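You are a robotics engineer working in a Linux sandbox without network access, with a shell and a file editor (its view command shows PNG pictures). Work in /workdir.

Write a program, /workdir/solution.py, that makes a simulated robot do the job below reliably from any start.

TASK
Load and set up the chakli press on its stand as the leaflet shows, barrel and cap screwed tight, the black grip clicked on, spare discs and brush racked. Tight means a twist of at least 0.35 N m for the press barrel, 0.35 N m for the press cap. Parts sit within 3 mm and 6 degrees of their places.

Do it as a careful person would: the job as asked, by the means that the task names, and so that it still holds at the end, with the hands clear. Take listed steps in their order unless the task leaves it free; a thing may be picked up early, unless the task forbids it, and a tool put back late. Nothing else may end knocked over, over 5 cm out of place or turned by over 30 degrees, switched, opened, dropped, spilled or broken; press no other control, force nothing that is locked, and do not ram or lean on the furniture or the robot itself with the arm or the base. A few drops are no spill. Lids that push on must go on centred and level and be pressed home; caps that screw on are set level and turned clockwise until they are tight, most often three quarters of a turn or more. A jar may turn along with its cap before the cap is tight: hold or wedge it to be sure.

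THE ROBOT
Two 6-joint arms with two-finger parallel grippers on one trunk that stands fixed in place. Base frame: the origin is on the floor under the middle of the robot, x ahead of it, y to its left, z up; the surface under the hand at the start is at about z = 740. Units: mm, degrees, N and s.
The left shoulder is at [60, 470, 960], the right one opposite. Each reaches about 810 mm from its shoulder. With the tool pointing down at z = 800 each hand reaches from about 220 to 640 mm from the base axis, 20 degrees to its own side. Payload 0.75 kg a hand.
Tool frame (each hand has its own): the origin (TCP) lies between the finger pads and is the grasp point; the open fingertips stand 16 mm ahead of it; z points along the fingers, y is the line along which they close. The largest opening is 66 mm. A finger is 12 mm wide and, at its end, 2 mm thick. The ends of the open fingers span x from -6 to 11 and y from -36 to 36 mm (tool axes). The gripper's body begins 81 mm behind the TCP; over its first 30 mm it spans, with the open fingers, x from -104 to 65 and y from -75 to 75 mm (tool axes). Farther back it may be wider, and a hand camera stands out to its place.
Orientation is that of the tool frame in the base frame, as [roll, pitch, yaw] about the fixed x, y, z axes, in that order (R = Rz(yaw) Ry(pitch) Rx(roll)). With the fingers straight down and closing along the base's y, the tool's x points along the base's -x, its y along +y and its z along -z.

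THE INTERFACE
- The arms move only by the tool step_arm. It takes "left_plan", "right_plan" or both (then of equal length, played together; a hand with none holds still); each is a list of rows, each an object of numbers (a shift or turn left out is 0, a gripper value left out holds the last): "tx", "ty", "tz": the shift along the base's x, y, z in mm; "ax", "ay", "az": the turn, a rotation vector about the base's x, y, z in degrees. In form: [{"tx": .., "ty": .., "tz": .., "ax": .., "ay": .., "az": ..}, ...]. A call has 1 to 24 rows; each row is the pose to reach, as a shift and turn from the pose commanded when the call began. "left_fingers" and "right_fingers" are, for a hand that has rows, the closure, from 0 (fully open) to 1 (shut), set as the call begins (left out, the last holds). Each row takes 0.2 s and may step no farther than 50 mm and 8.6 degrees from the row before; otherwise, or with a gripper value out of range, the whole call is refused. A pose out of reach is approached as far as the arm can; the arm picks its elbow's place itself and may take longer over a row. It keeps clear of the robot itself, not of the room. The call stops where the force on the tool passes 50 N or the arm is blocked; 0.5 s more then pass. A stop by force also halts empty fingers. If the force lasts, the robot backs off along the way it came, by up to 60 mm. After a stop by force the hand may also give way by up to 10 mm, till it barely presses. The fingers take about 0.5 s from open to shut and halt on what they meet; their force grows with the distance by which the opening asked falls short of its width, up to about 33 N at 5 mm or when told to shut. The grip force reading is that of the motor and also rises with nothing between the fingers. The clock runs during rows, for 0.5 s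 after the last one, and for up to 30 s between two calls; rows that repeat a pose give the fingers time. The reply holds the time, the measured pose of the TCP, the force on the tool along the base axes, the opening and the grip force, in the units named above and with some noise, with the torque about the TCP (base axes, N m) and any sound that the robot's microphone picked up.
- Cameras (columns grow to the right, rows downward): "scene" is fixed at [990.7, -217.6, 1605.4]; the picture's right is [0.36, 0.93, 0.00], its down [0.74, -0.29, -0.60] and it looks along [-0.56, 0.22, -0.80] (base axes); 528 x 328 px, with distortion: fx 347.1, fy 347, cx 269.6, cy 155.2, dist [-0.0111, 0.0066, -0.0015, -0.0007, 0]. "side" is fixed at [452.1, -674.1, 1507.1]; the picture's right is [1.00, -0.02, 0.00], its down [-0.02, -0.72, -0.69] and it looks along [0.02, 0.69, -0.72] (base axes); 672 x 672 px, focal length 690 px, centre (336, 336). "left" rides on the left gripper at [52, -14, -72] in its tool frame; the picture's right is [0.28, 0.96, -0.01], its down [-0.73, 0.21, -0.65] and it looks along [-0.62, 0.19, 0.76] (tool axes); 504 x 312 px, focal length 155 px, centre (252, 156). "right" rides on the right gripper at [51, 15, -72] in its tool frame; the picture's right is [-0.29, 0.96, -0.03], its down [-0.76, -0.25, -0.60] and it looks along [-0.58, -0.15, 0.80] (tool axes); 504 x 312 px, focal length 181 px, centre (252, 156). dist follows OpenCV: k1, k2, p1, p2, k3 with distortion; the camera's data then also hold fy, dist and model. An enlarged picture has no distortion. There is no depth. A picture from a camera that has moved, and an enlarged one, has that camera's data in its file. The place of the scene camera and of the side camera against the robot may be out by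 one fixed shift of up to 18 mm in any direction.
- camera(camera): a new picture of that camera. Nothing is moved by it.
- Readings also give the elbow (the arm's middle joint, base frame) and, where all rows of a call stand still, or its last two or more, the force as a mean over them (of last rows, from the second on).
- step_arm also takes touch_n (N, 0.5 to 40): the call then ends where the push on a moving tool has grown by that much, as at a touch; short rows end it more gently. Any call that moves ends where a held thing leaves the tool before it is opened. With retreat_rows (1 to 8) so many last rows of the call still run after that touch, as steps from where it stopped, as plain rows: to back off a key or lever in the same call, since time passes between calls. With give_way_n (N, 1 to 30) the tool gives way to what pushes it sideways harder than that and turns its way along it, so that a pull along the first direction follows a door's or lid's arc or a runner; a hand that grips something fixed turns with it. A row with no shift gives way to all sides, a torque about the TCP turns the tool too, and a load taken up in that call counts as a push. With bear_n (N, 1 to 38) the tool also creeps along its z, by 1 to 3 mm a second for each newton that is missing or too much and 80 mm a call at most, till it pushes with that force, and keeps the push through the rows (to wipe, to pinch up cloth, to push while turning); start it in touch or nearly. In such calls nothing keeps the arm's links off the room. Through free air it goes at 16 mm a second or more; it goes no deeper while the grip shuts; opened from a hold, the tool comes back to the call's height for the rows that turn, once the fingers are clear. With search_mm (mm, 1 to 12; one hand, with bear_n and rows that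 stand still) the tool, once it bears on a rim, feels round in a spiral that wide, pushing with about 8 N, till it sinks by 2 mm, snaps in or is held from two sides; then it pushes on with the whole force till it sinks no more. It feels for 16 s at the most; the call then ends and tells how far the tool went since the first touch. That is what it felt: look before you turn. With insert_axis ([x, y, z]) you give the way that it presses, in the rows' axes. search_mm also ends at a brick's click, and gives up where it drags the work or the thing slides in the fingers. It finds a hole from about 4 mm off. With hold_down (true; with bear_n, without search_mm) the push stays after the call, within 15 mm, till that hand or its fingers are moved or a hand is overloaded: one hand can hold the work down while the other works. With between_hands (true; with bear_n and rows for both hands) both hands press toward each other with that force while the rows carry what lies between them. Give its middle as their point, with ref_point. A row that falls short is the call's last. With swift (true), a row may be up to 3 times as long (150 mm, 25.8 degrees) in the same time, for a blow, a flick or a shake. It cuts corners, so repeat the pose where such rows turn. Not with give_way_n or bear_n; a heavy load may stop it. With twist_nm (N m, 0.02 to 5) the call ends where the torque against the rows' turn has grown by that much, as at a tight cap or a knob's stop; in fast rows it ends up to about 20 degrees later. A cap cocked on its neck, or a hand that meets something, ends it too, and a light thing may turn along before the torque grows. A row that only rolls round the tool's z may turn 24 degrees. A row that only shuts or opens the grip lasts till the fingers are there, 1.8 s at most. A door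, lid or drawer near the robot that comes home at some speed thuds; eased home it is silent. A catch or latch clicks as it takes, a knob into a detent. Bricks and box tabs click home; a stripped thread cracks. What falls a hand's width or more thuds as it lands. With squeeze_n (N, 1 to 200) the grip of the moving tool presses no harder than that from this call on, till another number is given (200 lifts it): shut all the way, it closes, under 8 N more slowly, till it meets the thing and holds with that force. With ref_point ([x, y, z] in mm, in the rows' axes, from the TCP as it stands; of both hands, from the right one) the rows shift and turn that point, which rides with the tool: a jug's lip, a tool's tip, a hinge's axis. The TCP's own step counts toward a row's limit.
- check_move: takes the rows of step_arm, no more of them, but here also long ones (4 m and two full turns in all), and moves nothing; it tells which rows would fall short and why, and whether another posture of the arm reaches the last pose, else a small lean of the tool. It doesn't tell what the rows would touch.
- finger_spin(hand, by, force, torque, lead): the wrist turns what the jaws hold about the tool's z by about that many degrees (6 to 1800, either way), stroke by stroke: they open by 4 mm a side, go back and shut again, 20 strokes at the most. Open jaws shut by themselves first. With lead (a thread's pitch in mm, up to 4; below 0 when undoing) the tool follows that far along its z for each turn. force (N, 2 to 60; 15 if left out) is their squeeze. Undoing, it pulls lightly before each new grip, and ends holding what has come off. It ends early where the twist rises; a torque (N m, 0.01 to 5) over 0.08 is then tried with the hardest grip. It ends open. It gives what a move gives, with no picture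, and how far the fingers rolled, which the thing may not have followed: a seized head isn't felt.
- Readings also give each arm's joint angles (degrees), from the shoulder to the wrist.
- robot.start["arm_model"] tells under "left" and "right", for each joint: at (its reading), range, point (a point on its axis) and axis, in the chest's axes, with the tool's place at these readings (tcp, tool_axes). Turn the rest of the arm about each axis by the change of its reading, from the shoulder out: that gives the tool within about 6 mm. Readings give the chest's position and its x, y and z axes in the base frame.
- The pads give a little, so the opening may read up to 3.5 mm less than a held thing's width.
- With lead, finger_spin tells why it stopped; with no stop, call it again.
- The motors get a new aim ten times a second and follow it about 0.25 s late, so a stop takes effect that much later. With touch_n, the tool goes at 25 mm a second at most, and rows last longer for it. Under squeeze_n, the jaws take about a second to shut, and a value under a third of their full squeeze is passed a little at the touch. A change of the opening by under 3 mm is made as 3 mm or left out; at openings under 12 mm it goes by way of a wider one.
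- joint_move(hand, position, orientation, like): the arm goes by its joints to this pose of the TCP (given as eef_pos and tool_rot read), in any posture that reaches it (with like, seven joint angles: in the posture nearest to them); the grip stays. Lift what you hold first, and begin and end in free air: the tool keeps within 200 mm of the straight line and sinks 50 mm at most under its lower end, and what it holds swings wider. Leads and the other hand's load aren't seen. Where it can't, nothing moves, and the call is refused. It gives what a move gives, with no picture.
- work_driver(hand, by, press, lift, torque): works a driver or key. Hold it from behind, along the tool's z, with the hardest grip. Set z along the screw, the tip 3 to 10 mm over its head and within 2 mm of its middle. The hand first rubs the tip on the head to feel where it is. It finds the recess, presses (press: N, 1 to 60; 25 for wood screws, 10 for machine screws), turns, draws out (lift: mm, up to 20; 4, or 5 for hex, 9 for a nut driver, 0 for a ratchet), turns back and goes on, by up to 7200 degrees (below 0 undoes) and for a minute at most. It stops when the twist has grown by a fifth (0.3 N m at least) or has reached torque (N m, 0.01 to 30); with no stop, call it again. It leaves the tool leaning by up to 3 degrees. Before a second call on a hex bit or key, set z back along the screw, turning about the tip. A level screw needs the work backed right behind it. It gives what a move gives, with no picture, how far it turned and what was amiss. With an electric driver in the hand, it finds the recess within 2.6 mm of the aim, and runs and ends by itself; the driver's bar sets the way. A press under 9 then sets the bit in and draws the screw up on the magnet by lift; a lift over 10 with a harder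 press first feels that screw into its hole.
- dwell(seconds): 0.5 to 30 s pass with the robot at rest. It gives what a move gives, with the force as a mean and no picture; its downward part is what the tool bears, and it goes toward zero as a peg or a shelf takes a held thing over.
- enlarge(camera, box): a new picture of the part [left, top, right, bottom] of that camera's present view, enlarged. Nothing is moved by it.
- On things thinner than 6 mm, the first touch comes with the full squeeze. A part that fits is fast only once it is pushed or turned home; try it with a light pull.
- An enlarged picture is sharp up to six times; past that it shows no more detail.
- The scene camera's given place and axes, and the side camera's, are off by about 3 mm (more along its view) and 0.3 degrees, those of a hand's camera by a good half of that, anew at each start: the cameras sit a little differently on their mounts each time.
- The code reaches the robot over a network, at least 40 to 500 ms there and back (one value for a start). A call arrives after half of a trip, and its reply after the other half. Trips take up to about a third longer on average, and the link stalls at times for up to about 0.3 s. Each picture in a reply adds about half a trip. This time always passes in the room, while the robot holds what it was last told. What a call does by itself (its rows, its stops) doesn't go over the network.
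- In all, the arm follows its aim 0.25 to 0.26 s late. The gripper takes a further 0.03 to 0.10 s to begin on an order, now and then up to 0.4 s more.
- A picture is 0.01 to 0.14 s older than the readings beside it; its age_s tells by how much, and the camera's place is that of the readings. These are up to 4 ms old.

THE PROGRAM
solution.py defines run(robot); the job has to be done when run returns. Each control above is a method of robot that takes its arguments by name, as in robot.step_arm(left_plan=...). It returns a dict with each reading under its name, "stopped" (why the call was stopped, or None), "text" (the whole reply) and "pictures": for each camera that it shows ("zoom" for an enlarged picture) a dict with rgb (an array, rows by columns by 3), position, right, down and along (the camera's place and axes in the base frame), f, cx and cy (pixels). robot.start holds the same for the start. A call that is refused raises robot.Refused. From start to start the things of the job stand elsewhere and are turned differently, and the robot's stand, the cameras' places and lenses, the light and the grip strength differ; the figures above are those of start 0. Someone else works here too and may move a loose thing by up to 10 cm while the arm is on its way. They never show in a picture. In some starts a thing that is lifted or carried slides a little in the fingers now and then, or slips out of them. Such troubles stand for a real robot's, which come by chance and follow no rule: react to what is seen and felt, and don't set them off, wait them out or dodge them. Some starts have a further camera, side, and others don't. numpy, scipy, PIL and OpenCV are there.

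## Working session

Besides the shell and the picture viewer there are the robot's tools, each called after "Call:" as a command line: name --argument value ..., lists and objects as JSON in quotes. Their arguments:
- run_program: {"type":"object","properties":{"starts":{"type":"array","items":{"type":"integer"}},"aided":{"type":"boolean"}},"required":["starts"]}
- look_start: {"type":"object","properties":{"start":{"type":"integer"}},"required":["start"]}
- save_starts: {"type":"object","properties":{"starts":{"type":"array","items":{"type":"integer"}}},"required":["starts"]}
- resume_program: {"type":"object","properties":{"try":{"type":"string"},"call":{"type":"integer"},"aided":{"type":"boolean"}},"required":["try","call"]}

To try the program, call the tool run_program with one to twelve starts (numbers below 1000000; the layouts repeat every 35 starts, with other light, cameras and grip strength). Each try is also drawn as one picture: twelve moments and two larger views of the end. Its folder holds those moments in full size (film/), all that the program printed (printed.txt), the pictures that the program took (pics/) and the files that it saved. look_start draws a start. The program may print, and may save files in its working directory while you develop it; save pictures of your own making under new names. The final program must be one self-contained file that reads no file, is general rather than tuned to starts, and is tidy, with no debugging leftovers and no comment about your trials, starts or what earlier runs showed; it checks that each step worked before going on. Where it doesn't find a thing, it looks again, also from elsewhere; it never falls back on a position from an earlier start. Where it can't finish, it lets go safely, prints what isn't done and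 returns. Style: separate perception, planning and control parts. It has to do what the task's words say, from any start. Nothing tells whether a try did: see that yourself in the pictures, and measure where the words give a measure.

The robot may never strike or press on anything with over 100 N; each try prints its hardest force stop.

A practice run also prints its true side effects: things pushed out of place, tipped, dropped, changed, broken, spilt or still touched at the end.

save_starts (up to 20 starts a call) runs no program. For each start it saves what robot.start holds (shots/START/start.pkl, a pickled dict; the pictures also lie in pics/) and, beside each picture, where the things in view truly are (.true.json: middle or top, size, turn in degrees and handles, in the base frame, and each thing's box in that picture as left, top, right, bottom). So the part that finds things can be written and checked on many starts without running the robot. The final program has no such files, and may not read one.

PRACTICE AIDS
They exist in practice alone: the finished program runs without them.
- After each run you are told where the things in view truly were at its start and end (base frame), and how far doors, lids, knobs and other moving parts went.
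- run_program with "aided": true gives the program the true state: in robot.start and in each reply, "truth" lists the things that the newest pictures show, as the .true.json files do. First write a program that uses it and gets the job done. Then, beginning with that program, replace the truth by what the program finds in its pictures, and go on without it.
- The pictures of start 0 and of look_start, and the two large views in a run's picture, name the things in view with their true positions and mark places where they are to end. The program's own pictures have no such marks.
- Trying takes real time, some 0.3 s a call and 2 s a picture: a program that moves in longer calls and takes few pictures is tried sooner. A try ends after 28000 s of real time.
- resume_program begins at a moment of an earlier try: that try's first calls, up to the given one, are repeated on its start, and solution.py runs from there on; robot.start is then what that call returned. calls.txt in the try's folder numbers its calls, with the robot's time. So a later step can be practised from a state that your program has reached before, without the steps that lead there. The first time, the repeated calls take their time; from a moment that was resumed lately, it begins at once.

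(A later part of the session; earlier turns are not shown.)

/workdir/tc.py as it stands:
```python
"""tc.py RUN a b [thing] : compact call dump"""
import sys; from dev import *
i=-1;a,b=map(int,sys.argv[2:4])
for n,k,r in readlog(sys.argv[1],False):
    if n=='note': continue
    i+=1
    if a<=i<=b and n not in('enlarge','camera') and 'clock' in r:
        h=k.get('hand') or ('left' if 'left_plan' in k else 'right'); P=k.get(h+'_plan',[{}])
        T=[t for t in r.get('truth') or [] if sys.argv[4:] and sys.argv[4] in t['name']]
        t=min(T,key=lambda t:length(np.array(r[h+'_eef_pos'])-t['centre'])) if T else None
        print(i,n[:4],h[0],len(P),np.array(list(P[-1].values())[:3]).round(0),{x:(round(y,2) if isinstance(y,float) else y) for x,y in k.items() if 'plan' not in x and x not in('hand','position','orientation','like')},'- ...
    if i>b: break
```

```bash
cd /workdir; cat src/a_head.py src/b_models.py
```

```text
"""Load and set up a chakli press on its stand with a two-armed robot.

Parts of this file: geometry, part models, perception, planning, control, and the job itself.
Units are mm, degrees, N and s. A pose is a 4 x 4 matrix.
"""
import copy
import functools
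import operator
from dataclasses import dataclass, field, replace

import cv2
import numpy as np
from scipy.optimize import least_squares
from scipy.spatial import ConvexHull


# ============================================================================ geometry

X, Y, Z = np.eye(3)


def unit(v):
    v = np.asarray(v, float)
    return v / (np.linalg.norm(v, axis=-1, keepdims=True) + 1e-12)


def length(v):
    return float(np.linalg.norm(v))


def wrap(angle, period=360.0):
    return (angle + period / 2) % period - period / 2


def heading(v):
    return float(np.degrees(np.arctan2(v[1], v[0])))


def angle_between(a, b):
    return float(np.degrees(np.arccos(np.clip(unit(a) @ unit(b), -1, 1))))


def shift(v):
    pose = np.eye(4)
    pose[:3, 3] = v
    return pose


def turn(rotvec, about=None):
    """The pose that turns by a rotation vector, about the origin or a given point."""
    pose = np.eye(4)
    pose[:3, :3] = cv2.Rodrigues(np.radians(np.asarray(rotvec, float)))[0]
    if about is not None:
        pose[:3, 3] = about - pose[:3, :3] @ about
    return pose


def rotvec_of(pose):
    m = pose[:3, :3]
    sine = np.array([m[2, 1] - m[1, 2], m[0, 2] - m[2, 0], m[1, 0] - m[0, 1]]) / 2
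    cosine = (np.trace(m) - 1) / 2
    if cosine < -0.99:
        return np.degrees(cv2.Rodrigues(np.ascontiguousarray(m))[0].ravel())
    return unit(sine) * np.degrees(np.arctan2(length(sine), cosine))


def motion(six):
    """The pose for three shifts and a rotation vector."""
    pose = turn(six[3:6])
    pose[:3, 3] = six[:3]
    return pose


def nudged(pose, six):
    """A pose shifted, and turned about its own origin, along the outer axes."""
    return shift(six[:3]) @ turn(six[3:6], pose[:3, 3]) @ pose


def difference(to, start):
    """The six numbers by which `nudged` takes one pose to another."""
    return np.r_[to[:3, 3] - start[:3, 3], rotvec_of(to[:3, :3] @ start[:3, :3].T)]


def inverse(pose):
    return np.linalg.inv(pose)


def carry(pose, points):
    return np.asarray(points, float) @ pose[:3, :3].T + pose[:3, 3]


def carry_all(poses, points):
    """The points under each of many poses."""
    return points @ poses[..., :3, :3].swapaxes(-1, -2) + poses[..., None, :3, 3]


def frame(origin, y_axis, z_axis):
    """The pose with the given z axis, and its y axis as near as can be to the given one."""
    z = unit(z_axis)
    x = unit(np.cross(y_axis, z))
    pose = shift(origin)
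    pose[:3, :3] = np.c_[x, np.cross(z, x), z]
    return pose


def polygon(radius, z, corners=24, phase=0.0, centre=(0, 0)):
    a = np.radians(phase) + np.arange(corners) * 2 * np.pi / corners
    return np.c_[centre[0] + radius * np.cos(a), centre[1] + radius * np.sin(a), np.full(corners, float(z))]


def rectangle(x0, x1, y0, y1, z):
    return np.array([[x0, y0, z], [x1, y0, z], [x1, y1, z], [x0, y1, z]], float)


class Hull:
    """A convex solid, as the planes that bound it."""

    def __init__(self, *points):
        self.corners = np.vstack(points)
        planes = ConvexHull(self.corners).equations
        planes = planes[np.unique(planes.round(3) + 0.0, axis=0, return_index=True)[1]].astype(np.float32)
        self.normals, self.offsets = planes[:, :3], planes[:, 3:]

    def scaled(self, scale):
        return Hull(self.corners * scale)

    def distance(self, points):
        """How far points are outside, at the least; below zero inside."""
        return (self.normals @ points.T.astype(np.float32) + self.offsets).max(axis=0)

    def crossing(self, points, rays, grow):
        """How far along each ray it enters and leaves the solid."""
        height = self.normals @ points.T + (self.offsets - np.float32(grow))
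        slope = self.normals @ rays.T + np.float32(1e-9)
        at = -height / slope
        return np.where(slope < 0, at, 0).max(axis=0), np.where(slope > 0, at, 1e9).min(axis=0)


class Shape:
    """A part's model: its sharp edges, its round walls and the solids that hide what is behind them."""

    def __init__(self, spacing=2.5):
        self.spacing = spacing
        self.creases = np.zeros((0, 9))     # point, tangent, direction of the darker side (or zero)
        self.walls = np.zeros((0, 6))       # axis x, axis y, z, radius, slope, 1 if dark
        self.solids = []                    # (hull, hole or None)

    def line(self, a, b, dark=(0, 0, 0)):
        a, b = np.asarray(a, float), np.asarray(b, float)
        n = max(1, round(length(b - a) / self.spacing))
        points = a + (np.arange(n)[:, None] + 0.5) / n * (b - a)
        self.creases = np.r_[self.creases, np.c_[points, np.tile(np.r_[unit(b - a), dark], (n, 1))]]
        return self

    def loop(self, corners, dark=False):
        for a, b in zip(corners, np.roll(corners, -1, axis=0)):
            self.line(a, b, np.cross(Z, unit(b - a)) * dark)
        return self

    def circle(self, radius, z, centre=(0, 0), dark=False):
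        out = polygon(1, 0, max(14, round(2 * np.pi * radius / self.spacing)))
        self.creases = np.r_[self.creases, np.c_[out * radius + [*centre, z], np.cross(Z, out), -out * dark]]
        return self

    def prism(self, base, height, hole=None):
        top = base + Z * height
        self.loop(base).loop(top)
        for a, b in zip(base, top):
            self.line(a, b)
        self.solids.append((Hull(base, top), hole))
        return self

    def lathe(self, profile, bore=0.0, centre=(0, 0), dark=False):
        """A convex turned piece from (radius, z) pairs, with a bore right through it."""
        for radius, z in profile:
            self.circle(radius, z, centre)
        for (r0, z0), (r1, z1) in zip(profile, profile[1:]):
            n = round((z1 - z0) / self.spacing * 1.3)
            for t in (np.arange(n) + 0.5) / max(n, 1):
                wall = [*centre, z0 + t * (z1 - z0), r0 + t * (r1 - r0), (r1 - r0) / (z1 - z0), dark]
                self.walls = np.r_[self.walls, [wall]]
        hole = drilling(bore, profile[0][1] - 1, profile[-1][1] + 1, centre) if bore else None
        self.solids.append((Hull(*[polygon(r, z, centre=centre) for r, z in profile]), hole))
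        return self

    def scaled(self, scale):
        shape = Shape(self.spacing)
        shape.creases = self.creases * np.repeat([scale, 1], [3, 6])
        shape.walls = self.walls * np.repeat([scale, 1], [4, 2])
        shape.solids = [(hull.scaled(scale), hole and hole.scaled(scale)) for hull, hole in self.solids]
        return shape

    def thinned(self, count):
        """The same shape with about this many edge samples."""
        shape = copy.copy(self)
        stride = max(1.0, (len(self.creases) + 2 * len(self.walls)) / count)
        shape.creases, shape.walls = (rows[np.arange(0, len(rows) - 0.01, stride).astype(int)]
                                      for rows in (self.creases, self.walls))
        return shape

    @property
    def corners(self):
        return np.vstack([hull.corners for hull, _ in self.solids])

    def hides(self, points, eye, grow=-0.12):
        """Which points lie behind this shape, seen from the eye."""
        rays = unit(eye - points).astype(np.float32)
        far = np.linalg.norm(eye - points, axis=1)
        points = points.astype(np.float32)
        hidden = np.zeros(len(points), bool)
        for hull, hole in self.solids:
            enter, leave = hull.crossing(points, rays, grow)
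            hit = np.flatnonzero((leave > enter) & (enter < far))
            if hole is not None and len(hit):
                hole_enter, hole_leave = hole.crossing(points[hit], rays[hit], -grow)
                hit = hit[(hole_enter > enter[hit] + 1e-3) | (hole_leave < leave[hit] - 1e-3)]
            hidden[hit] = True
        return hidden

    def outline(self, eye):
        """The edges that show from the eye: rows of point, tangent and darker side."""
        rows = [self.creases]
        if len(self.walls):
            x, y, z, radius, slope, dark = self.walls.T
            away = np.hypot(eye[0] - x, eye[1] - y) + 1e-9
            cosine = (radius + slope * (eye[2] - z)) / away
            for side in (1, -1):
                a = np.arctan2(eye[1] - y, eye[0] - x) + side * np.arccos(np.clip(cosine, -1, 1))
                c, s = np.cos(a), np.sin(a)
                wall = np.stack([x + radius * c, y + radius * s, z, slope * c, slope * s, 1 + 0 * a,
                                 -c * dark, -s * dark, 0 * a], axis=1)
                rows.append(wall[np.abs(cosine) < 0.98])
        rows = np.vstack(rows)
        return rows[~self.hides(rows[:, :3], eye)]

    def distance(self, points):
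        """How far points are from the shape, its holes filled."""
        return np.min([hull.distance(points) for hull, _ in self.solids], axis=0)


def drilling(radius, z0, z1, centre=(0, 0)):
    return Hull(polygon(radius * 1.009, z0, centre=centre), polygon(radius * 1.009, z1 + 4, centre=centre))


# ============================================================================ models of the things

# Sizes are those of a press of scale 1; the scale of the press at hand is measured.
STAND_HALF = np.array([100.0, 75.0])
STAND_HEIGHT = 26.0                     # the stand's own frame has its origin in the middle of its top
POCKET = np.array([0.0, -30.0, -7.0])   # middle of the six-sided pocket's floor
POCKET_APOTHEM = 29.6
SOCKET = np.array([80.0, -52.0, 0.0])
SOCKET_HEIGHT = 19.7
SLOTS = [np.array([28.0 * (i - 2.5), 46.0, 0.0]) for i in range(6)]
BOARD_HEIGHT = 12.0
ROD_WIDTH, CAP_HEIGHT, GRIP_HEIGHT = 9.9, 28.0, 27.0
TIP = 16.0                              # how far the fingertips stand ahead of the TCP
WIDEST = 66.0


def hexagon(apothem, z, centre=(0, 0)):
    return polygon(apothem / np.cos(np.pi / 6), z, 6, 30, centre)


def stand_shape():
    (x, y), middle = STAND_HALF, POCKET[:2]
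    floor, rim, above = (hexagon(POCKET_APOTHEM, z, middle) for z in (POCKET[2], 0, 5))
    shape = Shape(4).prism(rectangle(-x, x, -y, y, -23.3), 23.3, Hull(floor, above)).loop(rim, dark=True).loop(floor)
    for x, y, _ in SLOTS:
        shape.loop(rectangle(x - 1.75, x + 1.75, y - 22, y + 22, 0), dark=True)
    return shape.lathe([(9.5, 0), (9.5, SOCKET_HEIGHT)], 5.5, SOCKET[:2]).circle(6.8, SOCKET_HEIGHT, SOCKET[:2])


def disc_shape():
    return Shape(2).lathe([(22.5, 0), (22.5, 2.4)])


def star_shape():
    return disc_shape().loop(np.stack([polygon(7.9, 2.4, 6), polygon(3.3, 2.4, 6, 30)], axis=1).reshape(-1, 3))


def ring_shape():
    shape = Shape().prism(hexagon(29, 0), 17.8, drilling(24.1, -1, 18))
    shape.solids.append((Hull(polygon(28, 0), polygon(28, 5.6)), drilling(18.8, -1, 18)))
    return shape.circle(24.1, 17.8).circle(24.1, 5.6).circle(18.8, 5.6).circle(18.8, 0)


def barrel_shape():
    shape = Shape().circle(21.8, 0).circle(21.8, 88)
    for radius, z0, z1 in ((23.75, 0, 66), (28, 66, 70), (23.75, 70, 88)):
        shape.lathe([(radius, z0), (radius, z1)], 21.8)
    return shape


def dough_shape():
    return Shape().lathe([(15, 0), (18, 3), (18, 55.2), (15, 58.2)])


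def plunger_shape():
    shape = Shape().lathe([(19.4, 0), (19.85, 10.8)]).lathe([(4.95, 10.8), (4.95, 74.2)])
    return shape.lathe([(3.45, 74.2), (3.45, 85.1), (2, 88.1)])


def wing_shape():
    shape = Shape().lathe([(30, 0.7), (30, 5.3)], 24.8).circle(24.8, 0.7).circle(24.8, 5.3)
    for side in (1, -1):
        low, high = (rectangle(side * 28.8, side * 61.3, -8.3, 8.3, z) for z in (0.7, 5.3))
        for corners in (low, high):
            for a, b in zip(corners, corners[1:]):
                shape.line(a, b)
        shape.solids.append((Hull(low, high), None))
    return shape


def cap_shape():
    shape = Shape().lathe([(28, 0), (28, 15.5), (27, 19.8), (9.95, 20.8)], 6.2)
    return shape.lathe([(9.95, 20.8), (9.95, 28)], 6.2).circle(6.2, 28).circle(5.6, 16.7)


def grip_shape():
    shape = Shape().lathe([(16, 0), (19, 3.5), (20.9, 16.1), (18.96, 23.4)])
    shape.solids.append((Hull(polygon(18.5, 23.4), polygon(5, GRIP_HEIGHT)), None))
    return shape


def brush_shape():
    return Shape().lathe([(4.9, 0), (4.9, 60.3)]).lathe([(5.7, 60.3), (7, 62.7), (7, 80), (4.8, 85)])


@functools.lru_cache(maxsize=32)
def fingers_shape(gap):
    """Both fingers in the tool's frame: the edges that stand out against the room, and what they hide."""
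    shape = Shape(1.5)
    for side in (1, -1):
        def at(*points):
            return (np.array(points, float) + [0, gap / 2, 0]) * [1, side, 1]
        front, outer, back, heel, knee, inside = at((9.05, -0.27, TIP), (9.05, 0.95, TIP), (-0.55, -0.27, TIP),
                                                    (-23.7, 5.9, -50), (19.4, 23, -35), (2, 10, -30))
        for a, b in ((outer, (outer + 2 * knee) / 3), (front, back), (back, heel)):
            shape.line(a, b, unit(inside - a))
        bulge = [(17.4 + 11.3 * c, y, -49.3 + 11.3 * s) for c, s, _ in polygon(1, 0, 12) for y in (5, 25)]
        carriage = [(x, y, z) for x in (-24, 23) for y in (5, 28) for z in (-53, -95)]
        wedge = [front, outer, back, heel, knee, *at((19.4, 4, -35), (-23.7, 24, -50))]
        shape.solids += [(Hull(wedge), None), (Hull(at(*bulge, (-10, 5, -58))), None), (Hull(at(*carriage)), None)]
    return shape


@dataclass
class Hold:
    """A way to take a part: a spot between the pads, the line along which they close, and the way that they point."""
    spot: np.ndarray
    across: np.ndarray
    toward: np.ndarray
    width: float
    depth: float    # how far the fingertips reach past the spot
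    cost: float
    inside: bool = False        # whether the fingers spread inside a hollow
    grounded: bool = False      # whether the fingertips have to touch what lies under the spot

    @property
    def flat(self):
        """Whether it takes a thin part by its faces, which then lie true on the pads but may slide along them."""
        return self.width < 6

    def tool(self, scale):
        """The tool's pose in the part's frame."""
        return frame(self.spot * scale, self.across, self.toward) @ shift([-4, 0, self.depth - TIP])


def holds(spot, width, depth, leans, acrosses=(Y,), toward=-Z, cost=0.0, **manner):
    """Holds at one spot, leaning either way about the line along which the fingers close."""
    return [Hold(np.array(spot, float), across, carry(turn(across * lean), toward), width, depth,
                 cost + (lean / 50) ** 2, **manner)
            for across in acrosses for lean in sorted({*leans, *(-a for a in leans)})]


def low_holds(spot, width, leans, acrosses=(Y,)):
    """Holds for a thin part that lies flat, with the lowest corners of the fingertips at a spot of its underside."""
    return [replace(hold, spot=hold.spot + Z * 0.2 + 4.8 * unit(Z - hold.toward[2] * hold.toward))
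            for hold in holds(spot, width, 0, leans, acrosses, cost=4, grounded=True)]


def level(*headings):
    return [turn(Z * a)[:3, 0] for a in headings]


@dataclass(eq=False)
class Kind:
    name: str
    shape: Shape
    period: float       # the least turn about its axis that leaves it the same; 0 if it is round
    reversible: bool
    rests: list         # how it may lie: (tilt of its axis, height of what it lies on)
    holds: list
    soft: bool = False
    holder: tuple = (0, 0)      # radius and height of the room taken by what it is first found on
    ragged: float = 0.0         # the share of its outline that is too rough to match in a close picture


SLIGHT, WIDE, STEEP = (0, 8, 16, 24, 32, 40), range(0, 91, 10), range(50, 91, 10)
BY_FACES = holds((13, 0, 1.2), 2.4, 8, [0], [Z], -X)
BY_RIM = holds((0, 0, 1.2), 45, 2.5, SLIGHT)
OFF_THE_TABLE = low_holds((0, 0, 0), 45, (0, 36, 42, 48))
BY_PIN = holds((0, 0, 80), 6.9, 4.5, (0, 10, 20))     # the fingertips can bear on the shoulder of the plunger's rod
BESIDE_WINGS = level(50, 70, 90, 110, 130)

STAND = Kind("stand", stand_shape(), 360, False, [],
             holds([*POCKET[:2], 0], 53.8, 6.5, SLIGHT[:4], level(*range(30, 360, 60)), inside=True, grounded=True))
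DISC = Kind("spare disc", disc_shape(), 0, True, [(90, 0), (0, 0)],
            BY_FACES + holds((0, 0, 1.2), 45, 1.5, STEEP, cost=8) + OFF_THE_TABLE, holder=(34, 15))
RING = Kind("ring", ring_shape(), 60, False, [(0, 0)], holds((0, 0, 14), 58, 4, SLIGHT, [X]))
STAR = Kind("star disc", star_shape(), 0, True, [(0, 9), (0, 0)], BY_RIM + OFF_THE_TABLE, holder=(14, 6))
BARREL = Kind("barrel", barrel_shape(), 0, False, [(86, 0), (0, 0)],
              holds((0, 0, 81), 47.5, 7, SLIGHT[:4]) + holds((0, 0, 34), 47.5, 10, range(50, 131, 10)))
DOUGH = Kind("dough", dough_shape(), 0, True, [(0, 0), (90, 0)], holds((0, 0, 48), 36, 6, WIDE), soft=True)
PLUNGER = Kind("plunger", plunger_shape(), 0, False, [(0, 0), (102, 0)],
               holds((0, 0, 62), ROD_WIDTH, 9, SLIGHT) + holds((0, 0, 42), ROD_WIDTH, 5, STEEP))
WING = Kind("wing grip", wing_shape(), 180, True, [(0, 8), (0, 0)],
            holds((0, 0, 3), 60, 5, SLIGHT, BESIDE_WINGS) + low_holds((0, 0, 0), 60, SLIGHT, BESIDE_WINGS), holder=(62, 3))
CAP = Kind("cap", cap_shape(), 0, False, [(0, 0)], holds((0, 0, 10), 56, 6, SLIGHT))
GRIP = Kind("black grip", grip_shape(), 0, False, [(0, 0)], holds((0, 0, 16), 42, 8, SLIGHT))
BRUSH = Kind("brush", brush_shape(), 0, False, [(0, 0), (88, 0)],
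             holds((0, 0, 72), 14, 8, SLIGHT) + holds((0, 0, 42), 9.8, 3, STEEP), holder=(32, 21), ragged=0.1)


@dataclass
class Tightening:
    """How a thread is done up: the holds, the twist (N m), the push (N) that keeps the stand from turning along."""
    holds: list
    twist: float
    push: float
    beats: int      # how long the twist is kept up, since a thread that meets its seat goes on yielding


BY_NECK, BY_SKIRT = holds((-2, 0, 73.5), 47.5, 0, (0, 10, 20)), holds((-2, 0, 4.5), 56, 0, (0, 10, 20))
BARREL_HOME, BARREL_AGAIN = Tightening(BY_NECK, 0.9, 14, 28), Tightening(BY_NECK, 0.85, 14, 8)
CAP_HOME = Tightening(BY_SKIRT, 0.65, 7, 5)     # less than the barrel's twist, which would turn with the wing grip
LEAD = 2.0
```

```bash
cd /workdir; python tc.py 035_start98 328 335 star | cut -c1-260; ./ovs 035_start98 340 345 350 f11; cat runs/035_start98/printed.txt | tail
```

```text
328 step r 4 [0. 0. 0.] {'right_fingers': 1.0, 'squeeze_n': 200} -> [352.4, -285.9, 778.3] F [1.7, 1.5, 7.4] gap 41.8 33.1  ([352.0, -292.0, 766.0], 70.0, 0)
329 step r 4 [ 6.  3. 32.] {} -> [351.6, -286.6, 800.9] F [0.3, 0.5, -5.5] gap 41.8 32.9  ([351.0, -293.0, 789.0], 70.0, 0)
330 step r 13 [ 24. 210.   4.] {} -> [382.5, -73.3, 815.4] F [-4.7, -5.3, 0.3] gap 0.0 23.1 in row 12  ([380.0, -83.0, 775.0], 80.0, 23)
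331 step r 2 [0. 0. 0.] {} -> [383.3, -72.0, 815.3] F [2.2, 3.9, 1.1] gap 0.0 23.5  ([380.0, -83.0, 775.0], 80.0, 23)
332 step r 3 [0. 0. 0.] {'right_fingers': 0.04} -> [383.1, -72.8, 814.8] F [-1.1, -2.6, -0.5] gap 63.3 0.1  ([380.0, -83.0, 775.0], 80.0, 23)
333 step r 7 [ 2.  2. 34.] {} -> [382.5, -73.6, 836.7] F [1.0, 1.2, -4.6] gap 63.3 0.0  ([380.0, -83.0, 775.0], 80.0, 23)
334 step r 7 [-1. -3. 60.] {} -> [382.6, -74.2, 896.1] F [0.1, 0.2, -4.2] gap 63.3 0.0  ([380.0, -83.0, 775.0], 80.0, 23)
335 join r 1 [] {} -> [382.9, -73.9, 899.4] F [0.9, 0.9, -5.1] gap 63.3 0.1  ([380.0, -83.0, 775.0], 80.0, 23)
Stopped, because the fingers did not close on the star disc. Not done: star disc, barrel, dough, plunger, wing grip, cap, black grip, brush.
```

View /workdir/v/a.jpg

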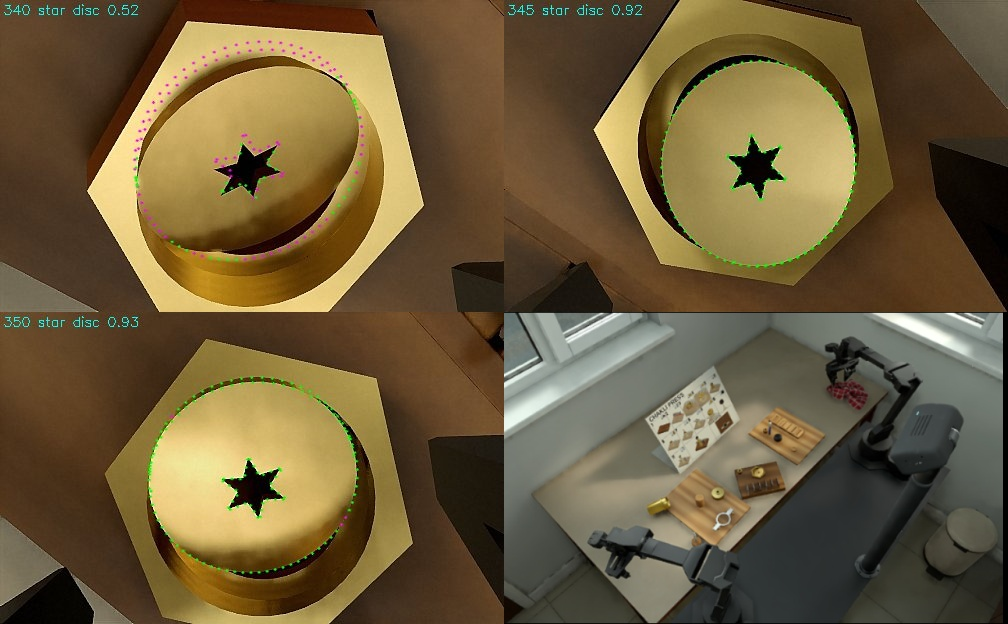

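```bash
cd /workdir; grep -n "MISHAP\|STOPPED" runs/035_start{95,88,71,30,39,102}/log.txt | cut -c1-220; grep -h " push " runs/035_start39/log.txt | head -20 | cut -c1-120;
```

```text
runs/035_start95/log.txt:196:[364 700s cpu42] MISHAP the spare disc did not go in
runs/035_start95/log.txt:343:[608 1201s cpu47] STOPPED step_arm stopped in row 20 (right hand): the torque grew by the amount asked; the commanded pose is now the measured one
runs/035_start95/log.txt:405:[697 1363s cpu52] STOPPED step_arm stopped in row 3 (right hand): the torque grew by the amount asked; the commanded pose is now the measured one
runs/035_start95/log.txt:461:[789 1547s cpu59] MISHAP the plunger does not sit in its place
runs/035_start95/log.txt:517:[892 1797s cpu61] STOPPED step_arm stopped in row 20 (right hand): the torque grew by the amount asked; the commanded pose is now the measured one
runs/035_start88/log.txt:243:[425 791s cpu34] MISHAP the barrel did not go in
runs/035_start88/log.txt:282:[505 974s cpu36] STOPPED step_arm stopped in row 22 (left hand): the torque grew by the amount asked; the commanded pose is now the measured one
runs/035_start88/log.txt:311:[541 1030s cpu36] STOPPED step_arm stopped in row 3 (left hand): the torque grew by the amount asked; the commanded pose is now the measured one
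runs/035_start88/log.txt:358:[609 1136s cpu38] STOPPED step_arm stopped in row 3 (left hand): the torque grew by the amount asked; the commanded pose is now the measured one
runs/035_start71/log.txt:232:[431 920s cpu33] STOPPED step_arm stopped in row 4 (right hand): the torque grew by the amount asked; the commanded pose is now the measured one
runs/035_start71/log.txt:297:[526 1094s cpu35] STOPPED step_arm stopped in row 3 (right hand): the torque grew by the amount asked; the commanded pose is now the measured one
runs/035_start71/log.txt:333:[577 1187s cpu36] MISHAP the plunger does not sit in its place
runs/035_start71/log.txt:409:[718 1516s cpu40] STOPPED step_arm stopped in row 5 (right hand): the torque grew by the amount asked; the commanded pose is now the measured one
runs/035_start30/log.txt:254:[533 914s cpu40] STOPPED step_arm stopped in row 4 (left hand): the torque grew by the amount asked; the commanded pose is now the measured one
runs/035_start30/log.txt:317:[627 1040s cpu42] STOPPED step_arm stopped in row 3 (left hand): the torque grew by the amount asked; the commanded pose is now the measured one
runs/035_start30/log.txt:417:[786 1318s cpu47] STOPPED step_arm stopped in row 4 (left hand): the torque grew by the amount asked; the commanded pose is now the measured one
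runs/035_start39/log.txt:228:[432 988s cpu32] STOPPED step_arm stopped in row 24 (right hand): the torque grew by the amount asked; the commanded pose is now the measured one
runs/035_start39/log.txt:291:[518 1153s cpu34] STOPPED step_arm stopped in row 5 (right hand): the torque grew by the amount asked; the commanded pose is now the measured one
runs/035_start39/log.txt:402:[703 1583s cpu39] STOPPED step_arm stopped in row 24 (right hand): the torque grew by the amount asked; the commanded pose is now the measured one
runs/035_start102/log.txt:236:[459 836s cpu35] STOPPED step_arm stopped in row 14 (right hand): the torque grew by the amount asked; the commanded pose is now the measured one
runs/035_start102/log.txt:261:[491 880s cpu35] STOPPED step_arm stopped in row 3 (right hand): the torque grew by the amount asked; the commanded pose is now the measured one
runs/035_start102/log.txt:316:[569 998s cpu37] STOPPED step_arm stopped in row 3 (right hand): the torque grew by the amount asked; the commanded pose is now the measured one
runs/035_start102/log.txt:422:[742 1319s cpu42] STOPPED step_arm stopped in row 16 (right hand): the torque grew by the amount asked; the commanded pose is now the measured one
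[562 1244s cpu35]    push 0 4.9 [-0.03  0.09 27.35 -0.01 -0.03  0.06]
[563 1246s cpu35]    push 1.94 6.9 [ 0.19 -0.25 23.24 -0.25 -0.13  0.03]
[564 1248s cpu35]    push 3.07 13.8 [ 0.44 -0.96 22.15 -0.68 -0.37  0.03]
[565 1250s cpu35]    push 6.01 11.6 [ 0.72 -1.44 21.98 -0.69 -0.38  0.03]
[566 1252s cpu35]    push 9.01 12.1 [ 0.43 -0.81 15.74 -0.27 -0.25  0.02]
[567 1254s cpu35]    push 8.87 15.6 [ 0.54 -1.25  9.54 -0.16 -0.1   0.01]
[568 1256s cpu35]    push 8.75 10.5 [ 0.14 -0.79  8.86 -0.65 -0.2   0.03]
[569 1258s cpu35]    push 11.75 12.9 [ 0.44 -1.19  1.23 -0.03 -0.05 -0.13]
[570 1260s cpu35]    push 10.77 7.4 [ 0.13 -0.72  1.24 -0.12 -0.11 -0.08]
[571 1261s cpu35]    push 11.52 8.4 [ 0.02 -0.68  1.19 -0.27 -0.17 -0.04]
[572 1263s cpu35]    push 12.23 12.4 [ 0.43 -1.09 -1.27 -0.01  0.08  0.25]
```

```bash
cd /workdir; ./lg 035_start95 255 420 | grep -v "settle\|resync" | cut -c1-150 | head -120
```

```text
255 down 8 [0.62 0.6 2.3 0.0 -0.3 -0.0]
262 see stand 0.81 [136] [-0.1 0.3 0.2 0.2]
265 see spare disc 0.78 292 [0.6 -0.3 -2.6] [0.1 0.0 -0.1]
265 SITS spare disc [-43.45 47.3 8.8] [1.3 0.3 -0.1] 0.29
265 SITS spare disc [-43.45 47.3 8.8] [1.3 0.3 -0.1] 0.29
265 STEP spare disc 1.77 right [13. 0. 1.2] [-1. 0. 0.] False [-12. 36. 91. 11. 57. 63.]
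267 see spare disc 0.72 128 [-1.3 -1.1 5.9] [0.1 0.8 -0.4]
269 see spare disc 0.74 126 [0.0 -0.5 -0.3] [0.0 0.4 -0.0]
269 see spare disc 0.75 254 [-0.0 0.2 0.2] [0.0 0.1 0.0]
272 closed spare disc gap 1.4 of 2.44 [-0.2 0.6 0.9 -0.1 -0.0 0.0]
275 held spare disc 0.82 88 1.4 [-0.7 0.2 -1.1] [0. -0. 0.]
275 lookout [0. 0. 0.]
276 see stand 0.79 [189] [-0.1 -0.5 -0.5 -0.1]
278 rim 0 3 [0.06 -1.4 -3.7] [-0.2 0.1 0.1]
279 down 2 [0.21 0.3 6.2 0.2 -0.4 -0.2]
280 down 5 [1.94 0.3 6.2 0.2 -0.5 -0.2]
281 down 8 [1.83 0.2 6.3 0.1 -0.6 -0.2]
288 see stand 0.85 [153] [-0.4 0.2 0.3 0.2]
291 see spare disc 0.78 274 [-1.2 0.0 -6.3] [0.1 0.0 -0.0]
291 SITS spare disc [-15.45 46.8 9.1] [0.8 0.2 0.1] 0.36
291 SITS spare disc [-15.45 46.8 9.1] [0.8 0.2 0.1] 0.36
291 STEP spare disc 1.65 right [13. 0. 1.2] [-1. 0. 0.] False [-6. 39. 85. 0. 56. 75.]
293 see spare disc 0.71 128 [-1.0 -2.5 -0.4] [-0.1 -0.6 -0.7]
295 see spare disc 0.73 126 [-0.8 -1.0 5.5] [0.0 0.5 0.1]
298 closed spare disc gap 1.4 of 2.44 [-0.1 0.3 -0.0 -0.1 0.0 0.0]
301 held spare disc 0.76 86 1.4 [-0.9 0.1 -0.5] [-0. 0. 0.]
301 lookout [0. 0. 0.]
302 see stand 0.77 [179] [0.2 -0.1 -0.6 -0.3]
304 rim 0 3 [0.54 -1.1 -4.] [-0. 0.0 0.1]
305 down 2 [1.55 0.0 5.3 0.1 -0.4 -0.0]
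306 down 5 [1.91 -0.1 5.4 0.2 -0.4 -0.0]
307 down 8 [2.1 -0.1 5.51 0.2 -0.4 -0.1]
313 see stand 0.65 [250] [-0.4 -0.1 1.0 0.0]
316 see spare disc 0.75 280 [-3.0 -0.3 -4.4] [-0.4 -0.0 0.0]
316 SITS spare disc [15.52 45.2 10.1] [-0.7 -0.3 1.1] 0.19
316 SITS spare disc [15.52 45.2 10.1] [-0.7 -0.3 1.1] 0.19
316 STEP spare disc 1.26 right [13. 0. 1.2] [-1. 0. 0.] False [-5. 44. 75. 0. 61. 76.]
318 see spare disc 0.74 128 [-2.0 -2.9 5.0] [-0.1 -0.6 -0.6]
320 see spare disc 0.73 124 [-1.0 -1.2 3.6] [0.0 0.2 0.3]
320 STEP spare disc 0.97 right [13. 0. 1.2] [-1. 0. 0.] False [-5. 42. 76. 0. 61. 76.]
322 see spare disc 0.72 132 [0.7 0.6 -4.1] [-0.1 -0.9 -0.3]
324 see spare disc 0.72 124 [-0.6 -1.0 3.9] [0.0 0.1 0.2]
327 closed spare disc gap 1.4 of 2.44 [-0.5 0.2 -0.0 0.1 -0.0 0.2]
330 held spare disc 0.77 84 1.4 [-2.9 0.1 0.5] [0. 0. 0.]
330 lookout [0. 0. 0.]
331 see stand 0.66 [201] [-0.0 0.0 -0.6 -0.0]
333 rim 0 3 [0.29 -0.4 -3.5] [-0.0 0.0 -0.1]
334 down 2 [0.88 -0.1 7.6 0.2 -0.2 -0.1]
335 down 5 [1.3 0.04 7.6 0.2 -0.4 -0.2]
336 down 8 [2.41 0.1 7.4 0.2 -0.3 -0.4]
339 held spare disc 0.77 86 1.4 [0.0 0.1 -0.6] [-0. -0. -0.]
339 lookout [0. 0. 0.]
340 see stand 0.65 [209] [-0.4 -0.1 -0.2 -0.2]
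342 rim 0 3 [0.87 -0.0 -3.2] [-0.1 0.0 -0.3]
343 down 2 [1.29 0.0 8.4 0.2 -0.5 -0.3]
344 down 5 [3.09 0.5 8.3 0.2 -0.6 -0.4]
345 down 8 [3.27 0.1 8.4 0.4 -0.8 -0.3]
348 held spare disc 0.8 86 1.4 [-0.02 0.0 -0.4] [-0. -0. 0.]
348 lookout [0. 0. 0.]
349 see stand 0.65 [210] [-0.1 0.1 0.1 -0.1]
351 rim 0 3 [0.38 0.2 -3.5] [-0. -0.0 -0.0]
352 down 2 [2.7 0.12 8.5 0.2 -0.3 -0.3]
353 down 5 [2.87 -0.0 8.6 0.5 -0.7 -0.3]
354 down 8 [3.23 0.2 8.6 0.5 -0.7 -0.3]
357 held spare disc 0.75 92 1.4 [0.1 0. -0.5] [-0. -0. 0.]
357 lookout [0. 0. 0.]
358 see stand 0.69 [179] [-0.1 0.1 0.1 0.0]
360 rim 0 3 [0.37 0.2 -2.6] [0.0 -0.0 -0.0]
361 rim 0 6 [0.62 1.1 -4.6] [0.1 -0.1 -0.2]
362 down 2 [2.3 -0.22 9.0 0.3 -0.4 -0.2]
363 down 5 [2.73 -0.3 9.0 0.3 -0.6 -0.2]
364 down 8 [2.88 -0.3 9.0 0.3 -0.6 -0.2]
364 MISHAP the spare disc did not go in
367 down 2 [2.54 1.6 8.4 0.6 -0.4 -0.3]
368 down 5 [3.23 2.4 8.4 0.8 -0.7 -0.2]
369 down 8 [3.43 2.6 8.3 0.8 -0.8 -0.2]
374 STEP spare disc 1.17 right [13. 0. 1.2] [-1. 0. 0.] False [-35. 53. 59. -10. 62. 59.]
376 see spare disc 0.6 136 [0.32 3.6 -3.8] [-0. 0.8 0.4]
378 see spare disc 0.6 130 [0.43 2.2 -3.8] [-0. 0.0 0.1]
378 STEP spare disc 1.29 right [13. 0. 1.2] [-1. 0. 0.] False [-32. 52. 65. -22. 54. 70.]
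380 see spare disc 0.59 130 [-0.4 2.4 -3.0] [-0. 0.0 0.1]
382 see spare disc 0.63 132 [0.5 -0.6 1.6] [-0. -0. -0.0]
382 see spare disc 0.63 260 [-0.4 -1.4 1.1] [-0. 0.0 -0.0]
385 closed spare disc gap 1.4 of 2.44 [0.1 0.7 0.0 -0.1 0.0 0.1]
388 held spare disc 0.76 92 1.4 [0.9 -0.2 -0.9] [-0. -0. -0.]
388 lookout [0. 0. 0.]
389 see stand 0.83 [101] [0.4 -0.4 -0.2 -0.0]
391 rim 0 3 [0.36 -0.2 -3.6] [-0.0 0.2 -0.1]
392 down 2 [-0.91 0.2 1.4 -0.0 0.0 0.1]
398 see stand 0.84 [172] [-0.3 0.5 0.0 -0.0]
401 see spare disc 0.8 322 [2.14 -0.4 -1.5] [-0. 0.0 0.3]
401 SITS spare disc [43.4 47.2 8.87] [1.2 -0.1 -0.1] 0.5
401 SITS spare disc [43.4 47.2 8.87] [1.2 -0.1 -0.1] 0.5
401 STEP spare disc 1.0 right [13. 0. 1.2] [-1. 0. 0.] False [-5. 50. 64. 0. 67. 76.]
403 see spare disc 0.73 128 [-2.4 -3.2 5.4] [-0.0 -0.5 -0.5]
405 see spare disc 0.71 124 [-0.9 -1.4 3.9] [0.0 0.1 0.1]
405 STEP spare disc 0.97 right [13. 0. 1.2] [-1. 0. 0.] False [-4. 48. 65. 0. 67. 76.]
407 see spare disc 0.69 130 [0.1 0.4 0.8] [0.0 0.2 0.0]
409 see spare disc 0.74 124 [-0.2 -0.4 -0.8] [0.0 0.1 -0.0]
409 see spare disc 0.73 258 [0.1 0.2 0.] [0.0 0.0 0.0]
412 closed spare disc gap 1.4 of 2.44 [0.1 0.2 -0.1 -0.0 0.0 0.0]
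415 held spare disc 0.7 86 1.4 [-1.82 0.3 -0.5] [-0. 0. -0.]
415 lookout [1.24 -39.9 -14.9]
417 see stand 0.77 [99] [0.1 -0.5 0.0 -0.]
420 rim 0 3 [-0.5 -0.57 -2.8] [-0.0 0.0 0.1]
```

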